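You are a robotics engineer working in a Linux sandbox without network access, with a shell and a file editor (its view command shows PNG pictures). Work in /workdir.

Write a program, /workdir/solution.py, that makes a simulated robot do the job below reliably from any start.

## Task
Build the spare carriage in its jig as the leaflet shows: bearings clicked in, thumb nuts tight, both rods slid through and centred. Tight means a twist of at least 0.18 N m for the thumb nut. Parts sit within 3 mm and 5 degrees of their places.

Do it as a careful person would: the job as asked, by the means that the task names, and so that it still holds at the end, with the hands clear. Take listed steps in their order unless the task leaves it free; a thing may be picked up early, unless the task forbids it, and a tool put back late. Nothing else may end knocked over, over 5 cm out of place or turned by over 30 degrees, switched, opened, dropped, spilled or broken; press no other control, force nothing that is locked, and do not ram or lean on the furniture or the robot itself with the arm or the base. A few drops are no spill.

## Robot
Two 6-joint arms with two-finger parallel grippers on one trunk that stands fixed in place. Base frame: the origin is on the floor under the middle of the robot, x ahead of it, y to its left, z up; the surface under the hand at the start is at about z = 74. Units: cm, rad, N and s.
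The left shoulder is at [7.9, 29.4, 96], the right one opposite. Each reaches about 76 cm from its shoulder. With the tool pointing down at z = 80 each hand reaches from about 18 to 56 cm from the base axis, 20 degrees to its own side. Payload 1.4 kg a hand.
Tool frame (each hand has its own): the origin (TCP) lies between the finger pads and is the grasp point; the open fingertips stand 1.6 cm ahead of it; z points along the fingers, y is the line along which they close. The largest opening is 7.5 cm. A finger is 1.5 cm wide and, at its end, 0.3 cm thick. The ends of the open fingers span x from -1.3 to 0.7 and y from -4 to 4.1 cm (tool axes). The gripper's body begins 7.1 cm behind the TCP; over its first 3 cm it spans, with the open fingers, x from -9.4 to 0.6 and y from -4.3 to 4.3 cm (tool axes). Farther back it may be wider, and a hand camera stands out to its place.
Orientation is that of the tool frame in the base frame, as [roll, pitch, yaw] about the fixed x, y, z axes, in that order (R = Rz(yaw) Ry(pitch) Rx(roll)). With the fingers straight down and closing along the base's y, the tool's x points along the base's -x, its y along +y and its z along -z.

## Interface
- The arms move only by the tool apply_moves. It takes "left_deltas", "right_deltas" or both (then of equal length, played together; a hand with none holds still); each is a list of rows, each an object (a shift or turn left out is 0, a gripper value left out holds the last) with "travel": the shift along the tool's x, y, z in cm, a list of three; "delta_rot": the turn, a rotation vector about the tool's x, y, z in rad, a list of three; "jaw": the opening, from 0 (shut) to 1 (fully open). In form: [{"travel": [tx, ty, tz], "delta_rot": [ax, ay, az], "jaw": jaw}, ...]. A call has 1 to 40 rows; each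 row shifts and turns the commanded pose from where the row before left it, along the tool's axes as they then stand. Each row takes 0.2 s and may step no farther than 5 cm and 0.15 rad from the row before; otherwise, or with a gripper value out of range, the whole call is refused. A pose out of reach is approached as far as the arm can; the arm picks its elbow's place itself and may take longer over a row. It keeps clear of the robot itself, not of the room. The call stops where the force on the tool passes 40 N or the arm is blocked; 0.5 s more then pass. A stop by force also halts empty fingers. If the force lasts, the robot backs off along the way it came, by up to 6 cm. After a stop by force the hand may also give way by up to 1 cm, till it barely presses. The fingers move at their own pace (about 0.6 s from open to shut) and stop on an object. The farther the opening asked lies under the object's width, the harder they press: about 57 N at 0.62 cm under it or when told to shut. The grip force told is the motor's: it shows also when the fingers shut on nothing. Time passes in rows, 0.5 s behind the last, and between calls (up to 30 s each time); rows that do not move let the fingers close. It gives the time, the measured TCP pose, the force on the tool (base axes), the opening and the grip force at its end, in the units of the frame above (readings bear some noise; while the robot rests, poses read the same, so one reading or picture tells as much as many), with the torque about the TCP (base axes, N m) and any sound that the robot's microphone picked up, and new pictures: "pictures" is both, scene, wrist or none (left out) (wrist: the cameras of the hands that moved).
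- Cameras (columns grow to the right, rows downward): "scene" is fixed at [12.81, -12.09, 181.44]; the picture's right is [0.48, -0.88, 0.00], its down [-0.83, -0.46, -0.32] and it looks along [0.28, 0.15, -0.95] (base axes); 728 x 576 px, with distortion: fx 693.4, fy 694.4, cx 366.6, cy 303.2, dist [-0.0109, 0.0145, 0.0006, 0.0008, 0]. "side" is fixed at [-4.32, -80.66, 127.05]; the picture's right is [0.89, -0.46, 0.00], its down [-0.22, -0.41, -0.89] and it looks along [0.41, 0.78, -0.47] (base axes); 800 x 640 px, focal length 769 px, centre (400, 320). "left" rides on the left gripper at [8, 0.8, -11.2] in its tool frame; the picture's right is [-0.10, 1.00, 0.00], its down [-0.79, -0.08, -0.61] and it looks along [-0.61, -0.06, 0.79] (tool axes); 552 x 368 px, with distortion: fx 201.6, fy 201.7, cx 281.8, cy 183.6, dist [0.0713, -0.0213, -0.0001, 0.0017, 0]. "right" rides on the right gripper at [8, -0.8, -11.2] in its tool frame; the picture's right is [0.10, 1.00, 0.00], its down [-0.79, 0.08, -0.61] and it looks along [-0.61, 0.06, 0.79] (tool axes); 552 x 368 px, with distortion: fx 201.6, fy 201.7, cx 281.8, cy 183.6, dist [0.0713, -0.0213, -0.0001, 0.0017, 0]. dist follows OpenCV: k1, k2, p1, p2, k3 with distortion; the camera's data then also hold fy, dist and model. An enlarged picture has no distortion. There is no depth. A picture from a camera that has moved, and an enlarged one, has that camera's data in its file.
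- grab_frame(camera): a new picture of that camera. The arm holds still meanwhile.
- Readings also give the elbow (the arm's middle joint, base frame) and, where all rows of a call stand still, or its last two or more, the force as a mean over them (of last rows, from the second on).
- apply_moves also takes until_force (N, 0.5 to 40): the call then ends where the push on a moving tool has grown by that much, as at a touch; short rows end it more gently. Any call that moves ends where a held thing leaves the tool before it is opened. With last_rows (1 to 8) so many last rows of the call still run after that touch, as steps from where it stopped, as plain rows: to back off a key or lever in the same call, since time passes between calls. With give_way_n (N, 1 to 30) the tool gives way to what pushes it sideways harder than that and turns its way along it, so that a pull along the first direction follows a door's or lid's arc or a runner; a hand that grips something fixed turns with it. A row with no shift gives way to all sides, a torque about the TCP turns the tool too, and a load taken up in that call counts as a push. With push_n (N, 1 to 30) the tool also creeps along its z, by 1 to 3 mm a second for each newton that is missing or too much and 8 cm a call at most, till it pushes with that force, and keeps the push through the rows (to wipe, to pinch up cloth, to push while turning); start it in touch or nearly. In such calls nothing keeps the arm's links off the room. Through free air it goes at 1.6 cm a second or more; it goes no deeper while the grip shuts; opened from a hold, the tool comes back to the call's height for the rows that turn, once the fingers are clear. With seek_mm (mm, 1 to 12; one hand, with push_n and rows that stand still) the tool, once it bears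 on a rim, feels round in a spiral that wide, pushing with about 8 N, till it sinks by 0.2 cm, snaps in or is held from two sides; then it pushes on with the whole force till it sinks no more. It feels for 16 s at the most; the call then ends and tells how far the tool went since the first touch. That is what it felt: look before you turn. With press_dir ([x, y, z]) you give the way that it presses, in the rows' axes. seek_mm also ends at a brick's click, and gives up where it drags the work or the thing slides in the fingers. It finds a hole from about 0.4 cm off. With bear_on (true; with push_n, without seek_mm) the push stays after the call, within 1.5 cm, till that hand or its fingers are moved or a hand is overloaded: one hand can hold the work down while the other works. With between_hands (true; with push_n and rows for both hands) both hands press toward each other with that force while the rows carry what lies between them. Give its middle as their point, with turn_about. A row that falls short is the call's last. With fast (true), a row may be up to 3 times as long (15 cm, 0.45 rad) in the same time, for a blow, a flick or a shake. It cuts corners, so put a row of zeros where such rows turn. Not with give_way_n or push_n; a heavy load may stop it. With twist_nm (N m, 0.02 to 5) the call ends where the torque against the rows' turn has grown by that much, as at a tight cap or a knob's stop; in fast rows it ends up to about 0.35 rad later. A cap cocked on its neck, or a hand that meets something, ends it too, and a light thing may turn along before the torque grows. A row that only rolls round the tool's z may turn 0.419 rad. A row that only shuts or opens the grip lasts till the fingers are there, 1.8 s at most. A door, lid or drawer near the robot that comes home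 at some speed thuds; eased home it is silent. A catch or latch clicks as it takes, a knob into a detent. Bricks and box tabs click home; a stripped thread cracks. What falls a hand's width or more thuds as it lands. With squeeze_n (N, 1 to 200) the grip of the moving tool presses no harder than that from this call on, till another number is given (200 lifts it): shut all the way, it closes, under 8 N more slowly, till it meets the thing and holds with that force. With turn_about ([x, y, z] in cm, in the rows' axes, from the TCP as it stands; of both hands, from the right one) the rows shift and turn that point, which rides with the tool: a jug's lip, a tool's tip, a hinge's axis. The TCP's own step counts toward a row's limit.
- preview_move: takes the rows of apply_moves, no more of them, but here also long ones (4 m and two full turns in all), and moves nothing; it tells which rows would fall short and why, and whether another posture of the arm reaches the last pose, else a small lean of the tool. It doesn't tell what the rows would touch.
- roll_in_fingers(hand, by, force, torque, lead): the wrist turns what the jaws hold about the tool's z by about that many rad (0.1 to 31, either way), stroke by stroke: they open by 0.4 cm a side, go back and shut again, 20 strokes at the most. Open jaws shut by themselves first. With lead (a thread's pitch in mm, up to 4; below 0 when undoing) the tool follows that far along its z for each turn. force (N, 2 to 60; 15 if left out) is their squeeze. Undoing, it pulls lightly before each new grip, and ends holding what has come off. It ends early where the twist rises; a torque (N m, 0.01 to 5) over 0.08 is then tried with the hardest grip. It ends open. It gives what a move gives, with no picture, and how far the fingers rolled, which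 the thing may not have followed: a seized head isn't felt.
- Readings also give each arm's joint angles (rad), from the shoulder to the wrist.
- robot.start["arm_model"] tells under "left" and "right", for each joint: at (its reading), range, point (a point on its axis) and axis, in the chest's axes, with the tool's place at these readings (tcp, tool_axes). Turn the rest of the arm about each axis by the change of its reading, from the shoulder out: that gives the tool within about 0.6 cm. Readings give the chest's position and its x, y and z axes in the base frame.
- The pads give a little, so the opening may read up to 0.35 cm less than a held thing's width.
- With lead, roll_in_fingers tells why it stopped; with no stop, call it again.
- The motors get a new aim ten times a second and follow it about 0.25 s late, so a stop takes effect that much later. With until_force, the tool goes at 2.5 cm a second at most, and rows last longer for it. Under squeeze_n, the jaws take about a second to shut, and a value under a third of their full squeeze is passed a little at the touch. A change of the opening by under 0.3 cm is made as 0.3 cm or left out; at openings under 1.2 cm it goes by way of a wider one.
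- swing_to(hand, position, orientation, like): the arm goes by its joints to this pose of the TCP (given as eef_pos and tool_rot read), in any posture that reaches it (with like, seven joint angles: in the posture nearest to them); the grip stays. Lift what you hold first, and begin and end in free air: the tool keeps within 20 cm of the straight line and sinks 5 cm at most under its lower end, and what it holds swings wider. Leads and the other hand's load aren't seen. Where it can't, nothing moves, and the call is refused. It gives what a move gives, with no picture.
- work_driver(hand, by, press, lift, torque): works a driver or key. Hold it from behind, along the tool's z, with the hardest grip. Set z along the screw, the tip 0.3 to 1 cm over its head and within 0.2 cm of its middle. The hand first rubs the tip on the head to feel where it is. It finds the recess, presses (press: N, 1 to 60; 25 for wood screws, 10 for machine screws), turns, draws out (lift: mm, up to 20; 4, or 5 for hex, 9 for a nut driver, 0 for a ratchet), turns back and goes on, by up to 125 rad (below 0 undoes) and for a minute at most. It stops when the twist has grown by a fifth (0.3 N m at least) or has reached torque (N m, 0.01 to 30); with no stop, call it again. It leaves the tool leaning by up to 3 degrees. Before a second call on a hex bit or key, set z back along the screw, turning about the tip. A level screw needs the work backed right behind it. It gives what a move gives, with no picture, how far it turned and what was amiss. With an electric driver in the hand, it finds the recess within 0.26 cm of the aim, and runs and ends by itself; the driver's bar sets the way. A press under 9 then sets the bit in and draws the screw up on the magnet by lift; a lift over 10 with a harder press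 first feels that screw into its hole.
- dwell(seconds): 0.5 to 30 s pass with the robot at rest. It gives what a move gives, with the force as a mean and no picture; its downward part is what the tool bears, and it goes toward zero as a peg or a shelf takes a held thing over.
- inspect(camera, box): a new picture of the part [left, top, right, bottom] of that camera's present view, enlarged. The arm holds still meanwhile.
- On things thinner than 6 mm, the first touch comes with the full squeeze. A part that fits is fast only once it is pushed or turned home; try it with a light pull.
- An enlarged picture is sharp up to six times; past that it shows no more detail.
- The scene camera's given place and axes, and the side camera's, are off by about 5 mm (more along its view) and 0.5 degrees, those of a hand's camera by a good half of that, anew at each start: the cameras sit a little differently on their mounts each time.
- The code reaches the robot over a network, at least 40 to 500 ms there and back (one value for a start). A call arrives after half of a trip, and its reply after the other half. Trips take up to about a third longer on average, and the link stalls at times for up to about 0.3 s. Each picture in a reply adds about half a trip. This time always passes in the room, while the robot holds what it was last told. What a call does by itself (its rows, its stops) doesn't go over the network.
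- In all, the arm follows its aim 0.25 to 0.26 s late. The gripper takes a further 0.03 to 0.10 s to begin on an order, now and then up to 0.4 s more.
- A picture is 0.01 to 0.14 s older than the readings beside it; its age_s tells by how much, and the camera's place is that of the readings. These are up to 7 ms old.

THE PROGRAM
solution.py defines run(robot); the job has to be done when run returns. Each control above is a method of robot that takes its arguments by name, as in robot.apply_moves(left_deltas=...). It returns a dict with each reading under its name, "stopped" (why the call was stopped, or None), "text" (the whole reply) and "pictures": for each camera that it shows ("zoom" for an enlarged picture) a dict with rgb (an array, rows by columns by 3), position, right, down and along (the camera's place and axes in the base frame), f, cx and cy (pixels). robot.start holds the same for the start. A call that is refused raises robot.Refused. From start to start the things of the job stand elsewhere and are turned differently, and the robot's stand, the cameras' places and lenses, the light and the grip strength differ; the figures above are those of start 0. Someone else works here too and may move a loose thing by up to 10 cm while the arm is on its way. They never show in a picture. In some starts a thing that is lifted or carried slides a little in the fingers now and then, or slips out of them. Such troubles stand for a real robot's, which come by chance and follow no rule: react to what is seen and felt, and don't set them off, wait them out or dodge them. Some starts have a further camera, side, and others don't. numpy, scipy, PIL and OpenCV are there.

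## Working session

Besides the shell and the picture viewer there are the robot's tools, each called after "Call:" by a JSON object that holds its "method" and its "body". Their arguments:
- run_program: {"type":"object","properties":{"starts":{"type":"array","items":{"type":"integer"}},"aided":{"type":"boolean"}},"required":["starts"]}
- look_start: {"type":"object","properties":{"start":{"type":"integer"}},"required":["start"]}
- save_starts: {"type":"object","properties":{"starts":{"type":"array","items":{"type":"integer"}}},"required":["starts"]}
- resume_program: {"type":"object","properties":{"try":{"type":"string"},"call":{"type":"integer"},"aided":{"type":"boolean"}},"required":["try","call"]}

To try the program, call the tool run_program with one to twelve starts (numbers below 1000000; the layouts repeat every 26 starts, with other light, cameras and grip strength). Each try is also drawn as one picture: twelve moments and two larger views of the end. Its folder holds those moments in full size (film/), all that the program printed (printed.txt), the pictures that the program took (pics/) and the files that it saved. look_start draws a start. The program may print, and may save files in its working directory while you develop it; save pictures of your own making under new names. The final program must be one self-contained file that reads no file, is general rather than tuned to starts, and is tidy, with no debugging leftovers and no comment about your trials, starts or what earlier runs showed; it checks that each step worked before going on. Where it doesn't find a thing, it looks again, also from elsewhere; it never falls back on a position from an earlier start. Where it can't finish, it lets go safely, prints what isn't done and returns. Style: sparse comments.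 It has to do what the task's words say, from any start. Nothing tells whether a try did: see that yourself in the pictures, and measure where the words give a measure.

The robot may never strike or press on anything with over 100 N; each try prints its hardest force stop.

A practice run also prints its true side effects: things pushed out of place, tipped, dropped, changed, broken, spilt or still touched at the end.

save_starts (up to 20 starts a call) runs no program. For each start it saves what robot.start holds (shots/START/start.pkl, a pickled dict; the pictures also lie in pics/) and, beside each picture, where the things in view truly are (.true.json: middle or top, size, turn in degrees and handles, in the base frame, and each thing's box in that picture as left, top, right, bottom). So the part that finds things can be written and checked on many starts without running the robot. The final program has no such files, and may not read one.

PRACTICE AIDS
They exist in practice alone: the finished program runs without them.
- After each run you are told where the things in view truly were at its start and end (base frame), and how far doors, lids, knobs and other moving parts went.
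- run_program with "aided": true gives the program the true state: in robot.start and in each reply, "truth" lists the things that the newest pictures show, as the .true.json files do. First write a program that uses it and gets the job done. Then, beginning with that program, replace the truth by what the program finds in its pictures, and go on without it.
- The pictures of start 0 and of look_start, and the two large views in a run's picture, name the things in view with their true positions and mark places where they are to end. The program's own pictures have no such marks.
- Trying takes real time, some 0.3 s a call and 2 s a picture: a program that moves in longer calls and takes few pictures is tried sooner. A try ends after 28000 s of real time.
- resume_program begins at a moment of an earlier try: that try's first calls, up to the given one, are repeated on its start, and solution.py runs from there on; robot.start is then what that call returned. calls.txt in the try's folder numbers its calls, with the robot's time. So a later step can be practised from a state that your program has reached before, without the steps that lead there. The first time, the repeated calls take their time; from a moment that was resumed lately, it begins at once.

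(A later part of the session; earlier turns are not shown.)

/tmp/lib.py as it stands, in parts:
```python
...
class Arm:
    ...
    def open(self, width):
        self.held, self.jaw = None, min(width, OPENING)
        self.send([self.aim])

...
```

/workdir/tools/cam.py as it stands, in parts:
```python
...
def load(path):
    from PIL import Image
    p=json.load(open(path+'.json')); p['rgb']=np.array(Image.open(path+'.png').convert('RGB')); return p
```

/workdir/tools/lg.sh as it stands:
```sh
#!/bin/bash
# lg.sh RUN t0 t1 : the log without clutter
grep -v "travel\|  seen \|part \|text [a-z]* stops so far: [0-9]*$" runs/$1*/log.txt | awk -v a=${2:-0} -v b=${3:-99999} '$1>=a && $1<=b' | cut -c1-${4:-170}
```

```bash
cd /workdir; tools/lg.sh 017_start2002 714 1900 190 | grep -v "sight\|refit\|glimpse" | head -230
```

```text
   714 c497 CHECKPOINT let go call 497
   714 c498 seen at cover [0.81 0.44 0.42] 59 [-0.04 -0.06  0.07 -1.23  0.85 -0.05]
   714 c498 CHECKPOINT nut call 498
   714 c498 plan nut [65.94 18.49 74.99] [0.23 0.15 0.96] left margin 1.00 merit 2.30 z [ 0.59  0.26 -0.77] y [-0.4   0.92  0.  ]
   728 c502 plan nut [65.56 17.89 75.41] [0.92 0.34 0.21] left margin None merit 0.50 z [ 0.69  0.25 -0.68] y [-0.35  0.94  0.  ]
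   732 c505 measure nut 0.30 118 [ 0.23  0.14 -0.2 ] [0.97 0.26 0.03]
   734 c506 plan nut [30.42 26.32 75.06] [-0.28  0.2   0.94] left margin 1.00 merit 2.23 z [ 0.37 -0.53 -0.77] y [0.82 0.57 0.  ]
   739 c508 plan nut [30.4  26.19 74.65] [0. 0. 1.] left margin 1.00 merit 2.50 z [ 0.37 -0.44 -0.82] y [0.77 0.64 0.  ]
   742 c511 measure nut 1.00 107 [-0.01 -0.15 -0.03] [-0.01 -0.    1.  ]
   749 c516 at grip [ 0.1  -0.07  0.03]
   750 c517 shut 2.44 of 2.60
   752 c519 held nut 0.99 81 1 [-0.04  0.01  0.09  0.04 -1.23 -0.01] w 2.44
   752 c519 CHECKPOINT held call 519
   757 c522 held nut 0.86 81 1 [ 0.01 -0.01 -0.01  0.34  0.    0.11] w 2.44
   760 c525 held nut 0.96 81 1 [ 0.    0.    0.   -0.06  0.09  0.  ] w 2.44
   760 c525 register 0.72 1488 [ 0.03 -0.05 -0.09] [-0.01 -0.04 -0.2 ]
   760 c525 line up [-0.06 -0.01 -0.24]
   766 c530 lined [-0.01  0.15  0.11]
   768 c531 entering (0, 0) [-0.4   0.34 -0.14]
   770 c534 held nut 0.94 81 1 [ 0.   -0.   -0.01 -0.2  -0.1   0.06] w 2.44
   770 c534 register 0.74 1566 [0.11 0.06 0.08] [ 0.07 -0.14  0.11]
   770 c534 line up [ 0.21 -0.13  0.67]
   773 c536 lined [-0.02  0.02  0.  ]
   775 c537 entering (0, 0) [-0.31  0.29  0.  ]
   776 c540 held nut 0.91 81 1 [ 0.01  0.   -0.02  0.04 -0.12  0.22] w 2.44
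   776 c540 register 0.74 1594 [-0.01 -0.08 -0.02] [ 0.05  0.07 -0.09]
   776 c540 line up [ 0.16 -0.34  0.73]
   778 c543 held nut 0.95 81 1 [ 0.    0.   -0.01  0.08  0.2   0.2 ] w 2.44
   778 c543 register 0.73 1488 [ 0.02  0.04 -0.01] [ 0.07 -0.01  0.03]
   778 c543 line up [ 0.22 -0.1   0.58]
   784 c548 lined [ 0.05 -0.04  0.14]
   786 c549 entering (0.13, 0) [-0.62 -0.04  0.27]
   788 c552 held nut 0.96 81 1 [-0.02 -0.    0.03  0.03 -0.08  0.03] w 2.44
   788 c552 register 0.73 1520 [-0.07  0.03 -0.02] [-0.01  0.02  0.35]
   788 c552 line up [-0.26 -0.03  0.41]
   793 c556 lined [-0.01  0.01 -0.03]
   795 c557 entering (-0.13, 0) [ 0.05 -0.03  0.4 ]
   798 c558 turn -0.90 False did [-0.    0.   -0.89] at [-0.09 -0.03 -0.07] [-0.11, -0.1, 0.12] 2.44
   802 c561 CHECKPOINT let go call 561
   802 c561 strokes right 5.00 129.80 -70.20
   821 c567 seen at nut [0.98 0.29 0.97] 115 [ 0.18 -0.08  0.7   0.18 -0.02  0.14]
   826 c571 regrip [-0.08  0.09  0.26] 2.48
   836 c573 turn -3.49 False did [-0.01  0.02  2.81] at [ 0.1  -0.32 -0.28] [-0.1, -0.05, 0.11] 2.48
   850 c578 seen at nut [0.92 0.35 0.91] 119 [ 0.19 -0.08  0.62  0.57  0.19  1.53]
   854 c581 regrip [-0.02  0.02 -0.05] 2.42
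   864 c583 turn -3.49 False did [-0.01  0.02  2.79] at [ 0.09 -0.34 -0.21] [-0.16, 0.29, 0.07] 2.42
   877 c588 seen at nut [0.92 0.31 0.93] 117 [ 0.22 -0.13  0.59  0.05  0.76  0.02]
   880 c590 regrip [-0.02 -0.09 -0.01] 2.48
   891 c592 turn -3.49 False did [-0.01  0.02  2.79] at [ 0.15 -0.35 -0.22] [-0.21, 0.38, 0.1] 2.48
   904 c597 seen at nut [0.93 0.45 0.92] 118 [ 0.2  -0.15  0.51  0.1   0.9  -0.67]
   906 c598 regrip [ 0.   -0.04  0.02] 2.48
   917 c600 turn -3.50 False did [-0.01  0.03  2.78] at [ 0.09 -0.39 -0.18] [-0.2, 0.31, 0.09] 2.48
   930 c605 seen at nut [0.91 0.36 0.9 ] 117 [ 0.19 -0.14  0.46  0.66  0.51  0.85]
   933 c607 regrip [-0.05 -0.05 -0.07] 2.42
   944 c609 turn -3.50 False did [-0.01  0.02  2.79] at [ 0.17 -0.35 -0.19] [0.02, -0.03, 0.1] 2.42
   957 c614 seen at nut [0.95 0.36 0.95] 118 [ 0.23 -0.11  0.39  0.29  1.24  0.4 ]
   961 c617 regrip [0.01 0.11 0.06] 2.48
   972 c619 turn -3.49 False did [-0.    0.02  2.79] at [-0.07 -0.37 -0.16] [-0.18, 0.33, 0.11] 2.48
   985 c624 seen at nut [0.92 0.38 0.92] 115 [ 0.14 -0.16  0.33  0.65  0.33  0.23]
   989 c627 regrip [ 0.15 -0.    0.02] 2.48
  1001 c629 turn -3.49 False did [-0.    0.02  2.8 ] at [-0.01 -0.35 -0.2 ] [0.02, 0.11, 0.1] 2.48
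  1014 c634 seen at nut [0.91 0.37 0.9 ] 118 [ 0.2  -0.12  0.32  0.19  0.73  0.52]
  1017 c636 regrip [ 0.02 -0.06 -0.02] 2.42
  1029 c638 turn -3.50 False did [-0.01  0.02  2.79] at [ 0.1  -0.28 -0.22] [0.01, 0.11, 0.08] 2.42
  1042 c643 seen at nut [0.94 0.35 0.94] 116 [ 0.22 -0.09  0.23  0.23  0.87  0.53]
  1045 c645 regrip [0.07 0.   0.09] 2.48
  1057 c647 turn -3.50 False did [-0.    0.02  2.78] at [-0.04 -0.35 -0.2 ] [-0.28, 0.23, 0.08] 2.48
  1070 c652 seen at nut [0.91 0.4  0.92] 118 [ 0.13 -0.09  0.22  0.04  0.98 -0.93]
  1072 c653 regrip [ 0.12 -0.12  0.  ] 2.48
  1087 c667 tighten [0.09 0.11 0.11 0.07 0.1  0.11 0.11 0.11 0.11 0.12 0.1  0.11 0.12 0.08]
  1095 c668 turn -2.94 False did [ 0.   -0.02 -2.94] at [ 0.01 -0.3  -0.16] [-0.22, 0.37, 0.1] 2.48
  1108 c673 seen at nut [0.97 0.39 0.92] 118 [ 0.15 -0.12  0.13  0.28  0.72  0.69]
  1112 c676 regrip [ 0.02 -0.06 -0.1 ] 2.42
  1127 c690 tighten [0.07 0.13 0.08 0.1  0.07 0.1  0.11 0.12 0.09 0.09 0.09 0.12 0.09 0.12]
  1135 c691 turn -2.95 False did [ 0.01 -0.01 -2.91] at [ 0.08 -0.11 -0.19] [-0.13, 0.17, 0.39] 2.48
  1148 c696 seen at nut [0.93 0.38 0.96] 118 [ 0.2  -0.12  0.09  0.21  0.86 -0.68]
  1150 c697 regrip [ 0.1  -0.02  0.12] 2.42
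  1154 c701 tighten [0.35 0.47 0.53 0.56]
  1159 c704 CHECKPOINT nut call 704
  1159 c704 plan nut [65.56 17.89 75.41] [0.92 0.34 0.21] left margin None merit 0.61 z [ 0.69  0.25 -0.68] y [-0.35  0.94  0.  ]
  1174 c708 plan nut [65.67 17.92 74.8 ] [-0.08 -0.09  0.99] left margin 1.00 merit 2.45 z [ 0.69  0.25 -0.68] y [-0.34  0.94  0.  ]
  1178 c711 measure nut 0.98 100 [ 0.75  0.3  -0.24] [-0. -0.  1.]
  1184 c716 at grip [-0.02 -0.04 -0.18]
  1186 c717 shut 2.44 of 2.60
  1189 c719 held nut 1.00 77 1 [-0.09  0.01  0.19 -0.32  4.95  0.18] w 2.44
  1189 c719 CHECKPOINT held call 719
  1195 c722 held nut 0.96 79 1 [-0.01 -0.    0.01 -0.02  0.08 -0.25] w 2.44
  1197 c725 held nut 0.96 80 1 [-0.    0.    0.01 -0.03 -0.1   0.03] w 2.44
  1197 c725 register 0.75 1294 [-0.11  0.01 -0.03] [-0.09 -0.15 -0.11]
  1197 c725 line up [ 0.07 -0.31  0.75]
  1203 c730 lined [ 0.11 -0.11  0.14]
  1206 c731 entering (0, 0) [-0.11  0.01  0.47]
  1209 c732 turn -0.90 False did [ 0.    0.01 -0.89] at [ 0.02  0.09 -0.11] [-0.01, 0.0, 0.09] 2.44
  1213 c735 CHECKPOINT let go call 735
  1213 c735 strokes right 0.00 119.05 -80.95
  1232 c741 seen at nut [0.86 0.85 0.87] 113 [-0.03 -0.05  0.67 -0.63  0.35 -0.42]
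  1235 c743 regrip [ 0.07 -0.03  0.04] 2.48
  1246 c745 turn -3.49 False did [ 0.01 -0.    2.8 ] at [-0.22 -0.14 -0.25] [-0.05, -0.19, 0.1] 2.48
  1259 c750 seen at nut [0.91 0.36 0.87] 121 [ 0.03 -0.1   0.7  -0.15 -1.07  0.34]
  1262 c752 regrip [0.11 0.01 0.13] 2.42
  1275 c754 turn -3.50 False did [0.01 0.   2.79] at [-0.22 -0.19 -0.21] [-0.04, -0.35, 0.17] 2.42
  1288 c759 seen at nut [0.86 0.42 0.86] 111 [ 0.01 -0.09  0.64 -0.12 -0.33 -0.92]
  1291 c761 regrip [0.04 0.07 0.08] 2.48
  1305 c763 turn -3.50 False did [0.01 0.   2.79] at [-0.19 -0.27 -0.24] [0.04, -0.14, 0.09] 2.48
  1318 c768 seen at nut [0.86 0.38 0.85] 119 [ 0.02 -0.12  0.56 -0.15 -0.17 -0.38]
  1320 c769 regrip [ 0.08 -0.04 -0.04] 2.48
  1333 c771 turn -3.49 False did [0.02 0.   2.79] at [-0.19 -0.2  -0.22] [-0.01, -0.15, 0.09] 2.48
  1347 c776 seen at nut [0.86 0.39 0.86] 118 [ 0.   -0.12  0.51  0.16 -0.63  0.05]
  1348 c777 regrip [ 0.1  -0.06 -0.04] 2.42
  1363 c779 turn -3.50 False did [ 0.01 -0.    2.8 ] at [-0.17 -0.16 -0.21] [0.0, -0.36, 0.1] 2.42
  1376 c784 seen at nut [0.89 0.44 0.9 ] 111 [ 0.   -0.14  0.43  0.1  -0.15 -0.66]
  1380 c787 regrip [ 0.11  0.02 -0.01] 2.48
  1396 c789 turn -3.50 False did [0.01 0.01 2.8 ] at [-0.23 -0.28 -0.26] [0.08, -0.15, 0.07] 2.48
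  1409 c794 seen at nut [0.92 0.39 0.87] 119 [ 0.02 -0.1   0.45  0.17  0.4   0.64]
  1411 c795 regrip [0.11 0.07 0.12] 2.48
  1425 c797 turn -3.49 False did [ 0.02 -0.    2.79] at [-0.27 -0.17 -0.24] [-0.05, -0.15, 0.08] 2.46
  1438 c802 seen at nut [0.89 0.4  0.87] 119 [ 0.03 -0.07  0.36  0.17 -0.3   0.31]
  1440 c803 regrip [ 0.05  0.03 -0.09] 2.44
  1454 c805 turn -3.49 False did [ 0.01 -0.    2.79] at [-0.23 -0.11 -0.24] [-0.11, -0.06, 0.1] 2.44
  1467 c810 seen at nut [0.92 0.41 0.9 ] 117 [ 0.01 -0.05  0.29  0.43 -0.41 -0.28]
  1471 c813 regrip [ 0.07  0.01 -0.12] 2.48
  1486 c815 turn -3.50 False did [ 0.02 -0.    2.79] at [-0.26 -0.08 -0.24] [-0.13, -0.16, 0.1] 2.48
  1499 c820 seen at nut [0.96 0.37 0.92] 118 [ 0.03 -0.11  0.23 -0.82  0.21 -0.34]
  1501 c821 regrip [0.07 0.05 0.05] 2.44
  1515 c823 turn -3.49 False did [0.01 0.01 2.8 ] at [-0.21 -0.27 -0.27] [0.08, -0.13, 0.08] 2.44
  1528 c828 seen at nut [0.96 0.36 0.91] 119 [ 0.02 -0.07  0.17 -0.54  0.64 -0.98]
  1530 c829 regrip [ 0.1  -0.01 -0.05] 2.48
  1545 c843 tighten [0.07 0.09 0.1  0.12 0.12 0.1  0.12 0.11 0.05 0.08 0.1  0.06 0.08 0.1 ]
  1554 c844 turn -2.94 False did [-0.01 -0.02 -2.91] at [-0.3  -0.09 -0.52] [0.08, -0.2, 0.31] 2.48
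  1568 c849 seen at nut [0.92 0.35 0.9 ] 121 [ 0.05 -0.08  0.14 -0.71 -0.03  0.88]
  1570 c851 regrip [ 0.05 -0.02 -0.07] 2.42
  1574 c854 tighten [0.4  0.46 0.57]
  1579 c857 CHECKPOINT rod call 857
  1579 c857 plan rod [ 39.13 -33.18  76.  ] [-0.26  0.97  0.  ] right margin 1.00 merit 2.75 z [ 0.15 -0.55 -0.82] y [0.97 0.26 0.  ]
  1589 c861 plan rod [ 39.37 -33.27  76.  ] [-0.26  0.96  0.  ] right margin 1.00 merit 2.75 z [ 0.15 -0.55 -0.82] y [0.96 0.26 0.  ]
  1597 c867 at grip [0.04 0.06 0.15]
  1598 c868 shut 0.71 of 0.80
  1600 c870   rear -0.52 54.27
  1600 c870 held rod 0.81 129 1 [ 0.32  0.01 -0.22  0.51 -1.13 -0.26] w 0.71
  1600 c870 CHECKPOINT held call 870
  1612 c874   rear -0.04 64.47
  1612 c874 held rod 0.83 114 1 [-0.06 -0.01 -0.11  0.43 -0.56 -0.05] w 0.71
  1616 c879   rear 0.00 54.42
  1616 c879 held rod 0.90 227 1 [ 0.08  0.02  0.06  0.2   0.67 -0.21] w 0.71
  1616 c879 register 0.79 224 [ 0.11 -0.05  0.04] [ 0.28 -0.01 -0.01]
  1620 c885   rear 0.00 50.25
  1620 c885 held rod 0.83 229 1 [-0.04 -0.01 -0.03  0.11 -0.39  0.02] w 0.71
  1620 c885 register 0.74 343 [-0.06  0.07 -0.01] [-0.01 -0.15 -0.44]
  1620 c885 line up [-0.24  0.04 -0.19] [ 0.09 -0.   -0.08]
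  1626 c889 lined [ 0.12 -0.15  0.13]
  1628 c890 entering (0, 0) [-0.16  1.32  0.47]
  1633 c897   rear 0.04 48.70
  1633 c897 held rod 0.78 231 1 [-0.05 -0.01 -0.02  0.02 -0.49  0.07] w 0.71
  1633 c897 register 0.67 304 [ 0.08 -0.1   0.07] [0.16 0.1  0.18]
  1633 c897 line up [ 0.01 -0.11 -0.02] [-0.8   0.01 -0.36]
  1638 c901 lined [ 0.13 -0.02  0.1 ]
  1641 c902 entering (0, 0) [-0.06  1.16  0.39]
  1643 c907   rear 0.00 48.58
  1643 c907 held rod 0.76 227 1 [ 0.02  0.01  0.02  0.11  0.15 -0.1 ] w 0.71
  1643 c907 register 0.72 274 [-0.02  0.02  0.02] [0.16 0.04 0.11]
  1643 c907 line up [-0.02  0.06  0.13] [ 0.26 -0.   -0.53]
  1646 c909 lined [0.01 0.01 0.05]
  1649 c910 entering (0.15, 0) [-0.05  0.05 -0.13]
  1651 c911 sliding 4 [-0.03  0.02 -0.11] [0.003, -0.053, 0.033, -0.027, 0.013, 0.008]
  1654 c912 sliding 6.50 [-0.03 -0.1  -0.11] [0.0, -0.06, 0.045, -0.037, 0.01, 0.006]
  1656 c913 sliding 8.60 [ 0.01  0.71 -0.06] [0.015, -0.055, 0.039, -0.046, 0.011, 0.021]
  1659 c915 CHECKPOINT let go call 915
  1659 c915 push right 5.00 -6.90 0.00
  1676 c922   creep [-0.9   1.66 -0.43]
  1678 c923   creep [-0.92  1.14 -0.33]
  1680 c924   creep [-0.83  1.04 -0.36]
  1682 c925   creep [-0.74  0.7  -0.36]
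  1684 c926   creep [-0.69  0.38 -0.37]
  1686 c927   creep [-0.66  0.25 -0.39]
  1687 c928   creep [-0.61  0.18 -0.42]
  1689 c929   creep [-0.6   0.15 -0.42]
  1690 c930   creep [-0.59  0.11 -0.42]
  1692 c931   creep [-0.6   0.04 -0.35]
  1698 c938 ends 0.00 [ 0.12  1.06 -2.    3.3 ]
  1701 c942 ends 0.00 [ 1.68  1.12 -1.96  3.  ]
  1705 c946 ends 0.00 [ 2.    4.26 -2.    2.91]
  1707 c947    text right right hand out of reach, approached as far as the arm can: row 1 (row 1: joint 4 at its end (1 is at the shoulder); short by 2.3 cm and 0.07 rad)
  1707 c950 ends 0.00 [ 1.84  2.24 -1.96  3.29]
  1708 c951    text right right hand out of reach, approached as far as the arm can: row 1 (row 1: joint 4 at its end (1 is at the shoulder); short by 1.8 cm and 0.105 rad)
  1708 c954 ends 0.00 [ 2.    0.6  -2.    2.92]
  1708 c954 NOT DONE rod
  1708 c954 plan rod [ 35.22 -34.51  76.  ] [-0.26  0.96  0.  ] right margin 1.00 merit 2.76 z [ 0.15 -0.55 -0.82] y [0.96 0.26 0.  ]
  1715 c957 plan rod [ 35.16 -34.54  76.  ] [-0.26  0.96  0.  ] right margin 1.00 merit 2.75 z [ 0.15 -0.55 -0.82] y [0.96 0.26 0.  ]
  1723 c963 at grip [-0.04 -0.02 -0.19]
  1724 c964 shut 0.67 of 0.80
  1726 c966   rear -0.48 75.08
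  1726 c966 held rod 0.82 126 1 [ 0.33  0.01 -0.32  0.37 -0.93  0.01] w 0.67
  1726 c966 CHECKPOINT held call 966
  1738 c970   rear 0.00 73.10
  1738 c970 held rod 0.83 120 1 [-0.01 -0.01  0.07  0.34 -0.05 -0.09] w 0.67
  1743 c975   rear 0.04 41.03
  1743 c975 held rod 0.78 227 1 [-0.04  0.03 -0.03 -0.   -0.54 -0.24] w 0.67
  1743 c975 register 0.81 439 [0.05 0.05 0.11] [ 0.17 -0.11 -0.07]
  1747 c981   rear 0.04 48.03
  1747 c981 held rod 0.79 228 1 [-0.05 -0.01 -0.01  0.03 -0.57  0.04] w 0.67
  1747 c981 register 0.63 392 [-0.06 -0.2  -0.21] [-0.01  0.03 -0.19]
  1747 c981 line up [-0.12 -0.49 -0.94] [-0.92  0.01  0.3 ]
  1752 c985 lined [-0.29 -0.07 -0.55]
  1755 c986 entering (0, 0) [-0.76  0.79 -0.33]
  1760 c993   rear -0.40 45.07
  1760 c993 held rod 0.67 237 1 [ 0.09  0.01 -0.08  0.29 -1.93 -0.34] w 0.67
  1760 c993 register 0.78 265 [0.12 0.18 0.22] [ 0.38 -0.48  0.32]
  1760 c993 line up [-0.38  0.53 -0.54] [-2.3   0.02 -0.21]
  1765 c997 lined [-0.27  0.07 -0.59]
  1768 c998 entering (0, 0) [-0.42  1.02 -0.27]
  1773 c1005   rear 0.00 48.20
  1773 c1005 held rod 0.81 107 1 [-0.08  0.    0.17 -0.09 -2.51  0.14] w 0.67
  1773 c1005 register 0.87 145 [-0.02  0.04 -0.05] [ 0.39 -0.04 -0.03]
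  1773 c1005 line up [-0.22 -0.16 -0.61] [-1.11  0.01 -0.14]
  1778 c1009 lined [-0.43 -0.04 -0.31]
  1781 c1010 entering (0.15, 0) [-0.52  0.91 -0.44]
  1786 c1017   rear 0.00 51.04
  1786 c1017 held rod 0.72 100 1 [-0.04 -0.01  0.07  0.02 -0.87  0.26] w 0.67
  1786 c1017 register 0.69 118 [-0.   -0.14  0.05] [-0.03  0.05 -0.05]
  1786 c1017 line up [-0.28 -0.09 -0.56] [-1.34  0.01 -0.72]
  1791 c1021 lined [-0.34  0.1  -0.1 ]
  1794 c1022 entering (-0.15, 0) [-0.14  0.69  0.12]
  1796 c1023    text right heard: pop
  1799 c1029   rear -0.28 44.77
  1799 c1029 held rod 0.70 90 1 [ 0.05  0.01 -0.2  -0.18 -3.23 -0.19] w 0.67
  1799 c1029 register 1.00 42 [0.17 0.18 0.01] [ 0.11 -0.09  0.08]
  1799 c1029 line up [ 0.18  0.67 -0.48] [-2.84  0.03 -0.95]
  1804 c1033 lined [ 0.04 -0.1  -0.09]
  1807 c1034 entering (0.3, 0) [0.83 0.55 0.67]
  1809 c1035 sliding 4 [0.8  2.66 1.07] [0.029, 0.051, -0.03, -0.033, -0.106, 0.019]
```

```bash
cd /workdir; python - <<'P'
import pickle,numpy as np
np.set_printoptions(precision=3,suppress=True,linewidth=200)
D=pickle.load(open('runs/017_start2002/log.pkl','rb'))
T=D['trace']; last=None
for t in T:
    if 1345<t['t']<1412: print('%.1f dt %.1f n %d'%(t['t'],t['t']-last,t['n']),t['side'],t['q'],t['aim']-t['q'],t['w'])
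    last=t['t']
print(len(D['pics']), len(T), sum(t['n'] for t in T)*0.2)
P
cat runs/017_start2002/printed.txt | tail -20; ls shots | head -3; python -c "
import json,glob
f=sorted(glob.glob('shots/*/pics/*scene.true.json'))[0]
d=json.load(open(f)); print(f); print(json.dumps(d)[:2500])"
```

```text
1346.7 dt 1.9 n 6 right [ 0.457  0.804  1.365  0.977  1.595 -1.633] [ 0.008 -0.039  0.015 -0.016  0.018 -0.011] 3.78
1348.5 dt 1.8 n 2 right [ 0.458  0.803  1.365  0.981  1.596 -1.634] [ 0.007 -0.039  0.014 -0.019  0.017 -0.009] 2.42
1362.0 dt 13.5 n 40 right [0.248 0.81  1.363 0.976 1.585 1.625] [-0.005 -0.024  0.015 -0.012 -0.007  0.025] 2.42
1363.3 dt 1.3 n 3 right [0.248 0.81  1.363 0.979 1.584 1.648] [-0.005 -0.029  0.024 -0.018 -0.006  0.031] 2.42
1364.5 dt 1.2 n 3 right [0.25  0.811 1.363 0.981 1.584 1.648] [-0.002 -0.001  0.001 -0.002 -0.001  0.   ] 2.42
1366.0 dt 1.5 n 1 right [0.251 0.81  1.363 0.981 1.584 1.647] [-0.002 -0.     0.    -0.002 -0.001  0.001] 3.82
1374.7 dt 8.7 n 40 right [ 0.456  0.853  1.272  1.021  1.596 -1.351] [ 0.007 -0.043  0.024 -0.024  0.018 -0.036] 3.82
1376.5 dt 1.8 n 6 right [ 0.456  0.81   1.349  0.985  1.595 -1.635] [ 0.008 -0.045  0.029 -0.024  0.018 -0.008] 3.82
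1377.9 dt 1.4 n 2 right [ 0.456  0.81   1.35   0.984  1.595 -1.637] [ 0.008 -0.043  0.03  -0.022  0.018 -0.006] 3.82
1379.0 dt 1.1 n 2 right [ 0.456  0.809  1.354  0.984  1.595 -1.637] [ 0.008 -0.048  0.039 -0.032  0.018 -0.006] 3.82
1380.4 dt 1.4 n 2 right [ 0.457  0.806  1.365  0.979  1.598 -1.635] [ 0.007 -0.044  0.028 -0.027  0.015 -0.008] 2.48
1394.3 dt 13.9 n 40 right [0.25  0.812 1.365 0.972 1.59  1.63 ] [-0.006 -0.032  0.035 -0.027  0.034  0.021] 2.48
1395.5 dt 1.2 n 3 right [0.25  0.808 1.372 0.968 1.59  1.653] [-0.006 -0.033  0.038 -0.027  0.034  0.027] 2.48
1396.9 dt 1.4 n 3 right [0.253 0.81  1.37  0.972 1.586 1.653] [-0.003 -0.002  0.002 -0.004  0.004  0.001] 2.48
1398.4 dt 1.5 n 1 right [0.253 0.808 1.372 0.97  1.585 1.653] [-0.003 -0.    -0.    -0.002  0.005  0.001] 3.78
1407.0 dt 8.6 n 40 right [ 0.454  0.848  1.296  1.001  1.595 -1.365] [ 0.009 -0.046  0.024 -0.021  0.018 -0.035] 3.78
1409.0 dt 2.0 n 6 right [ 0.455  0.807  1.367  0.971  1.595 -1.63 ] [ 0.009 -0.047  0.031 -0.025  0.018 -0.011] 3.78
1410.7 dt 1.7 n 2 right [ 0.456  0.805  1.372  0.97   1.597 -1.632] [ 0.008 -0.044  0.026 -0.024  0.016 -0.009] 2.48
464 959 1443.6000000000001
<run_path>.Stuck: no rod could be fetched at 2422 s
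0
1
10
shots/0/pics/000_scene.true.json
{"time_s": 0.0, "things": [{"name": "belt idler", "centre": [59.3, 20.2, 74.7], "size": [1.8, 1.8, 1.4], "yaw": -139.0, "tilt": 0, "foot_top_z": [74.0, 75.4], "box": [320, 183, 331, 196]}, {"name": "belt idler", "centre": [37.8, 21.5, 74.7], "size": [1.8, 1.8, 1.4], "yaw": -111.0, "tilt": 0, "foot_top_z": [74.0, 75.4], "box": [246, 282, 259, 296]}, {"name": "belt idler", "centre": [56.9, 30.8, 74.7], "size": [1.8, 1.8, 1.4], "yaw": -175.0, "tilt": 0, "foot_top_z": [74.0, 75.4], "box": [260, 167, 272, 179]}, {"name": "belt idler", "centre": [27.3, 9.9, 74.7], "size": [1.8, 1.8, 1.4], "yaw": -167.0, "tilt": 0, "foot_top_z": [74.0, 75.4], "box": [273, 371, 286, 384]}, {"name": "spacer", "centre": [62.5, 12.4, 75.0], "size": [1.4, 1.4, 2.0], "yaw": 130.0, "tilt": 0, "foot_top_z": [74.0, 76.0], "box": [370, 188, 378, 200]}, {"name": "spacer", "centre": [58.0, -12.4, 75.0], "size": [1.4, 1.4, 2.0], "yaw": -106.0, "tilt": 0, "foot_top_z": [74.0, 76.0]}, {"name": "guide rod", "centre": [35.5, -33.2, 76.0], "size": [20.0, 0.8, 0.8], "yaw": -74.0, "tilt": 0, "foot_top_z": [75.6, 76.4], "box": [544, 462, 623, 485]}, {"name": "guide rod", "centre": [39.8, -32.0, 76.0], "size": [20.0, 0.8, 0.8], "yaw": -74.0, "tilt": 0, "foot_top_z": [75.6, 76.4], "box": [540, 431, 626, 456]}, {"name": "cover plate", "centre": [36.6, 0.0, 75.6], "size": [12.4, 5.0, 0.5], "yaw": -102.0, "tilt": 0, "foot_top_z": [75.4, 75.9], "box": [325, 320, 396, 392]}, {"name": "linear bearing", "centre": [41.6, 30.7, 74.7], "size": [2.4, 1.5, 1.5], "yaw": 147.0, "tilt": 0, "foot_top_z": [74.0, 75.5], "box": [210, 244, 225, 251]}, {"name": "linear bearing", "centre": [29.8, -4.2, 74.7], "size": [2.4, 1.5, 1.5], "yaw": -97.0, "tilt": 0, "foot_top_z": [74.0, 75.5], "box": [357,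 399, 375, 415]}, {"name": "linear bearing", "centre": [35.4, -14.5, 74.7], "size": [2.4, 1.5, 1.5], "yaw": 53.0, "tilt": 0, "foot_top_z": [74.0, 75.5], "box": [434, 399, 449, 415]}, {"name": "linear bearing", "centre": [43.7, 1.2, 74.7], "size": [2.4, 1.5, 1.5], "yaw": 151.0, "tilt": 0, "foot_top_z": [74.0, 75.5], "box": [370, 309, 388, 324]}, {"name": "thumb nut", "centre": [30.2, 26.4, 74.6], "size": [2.6, 2.6, 1.3], "yaw": 30.0, "tilt": 0, "foot_top_z": [74.0, 75.3], "box": [193, 304, 210, 321]}, {"name": "thumb nut", "centre": [66.7, 19.2, 74.6], "size": [2.6, 2.6, 1.3], "yaw": -27.0, "tilt": 0, "foot_top_z": [74.0, 75.3], "box": [345, 150, 359, 166]}, {"name": "parts board", "centre": [50.2, 15.0, 74.7], "size": [20.0, 14.0,
```

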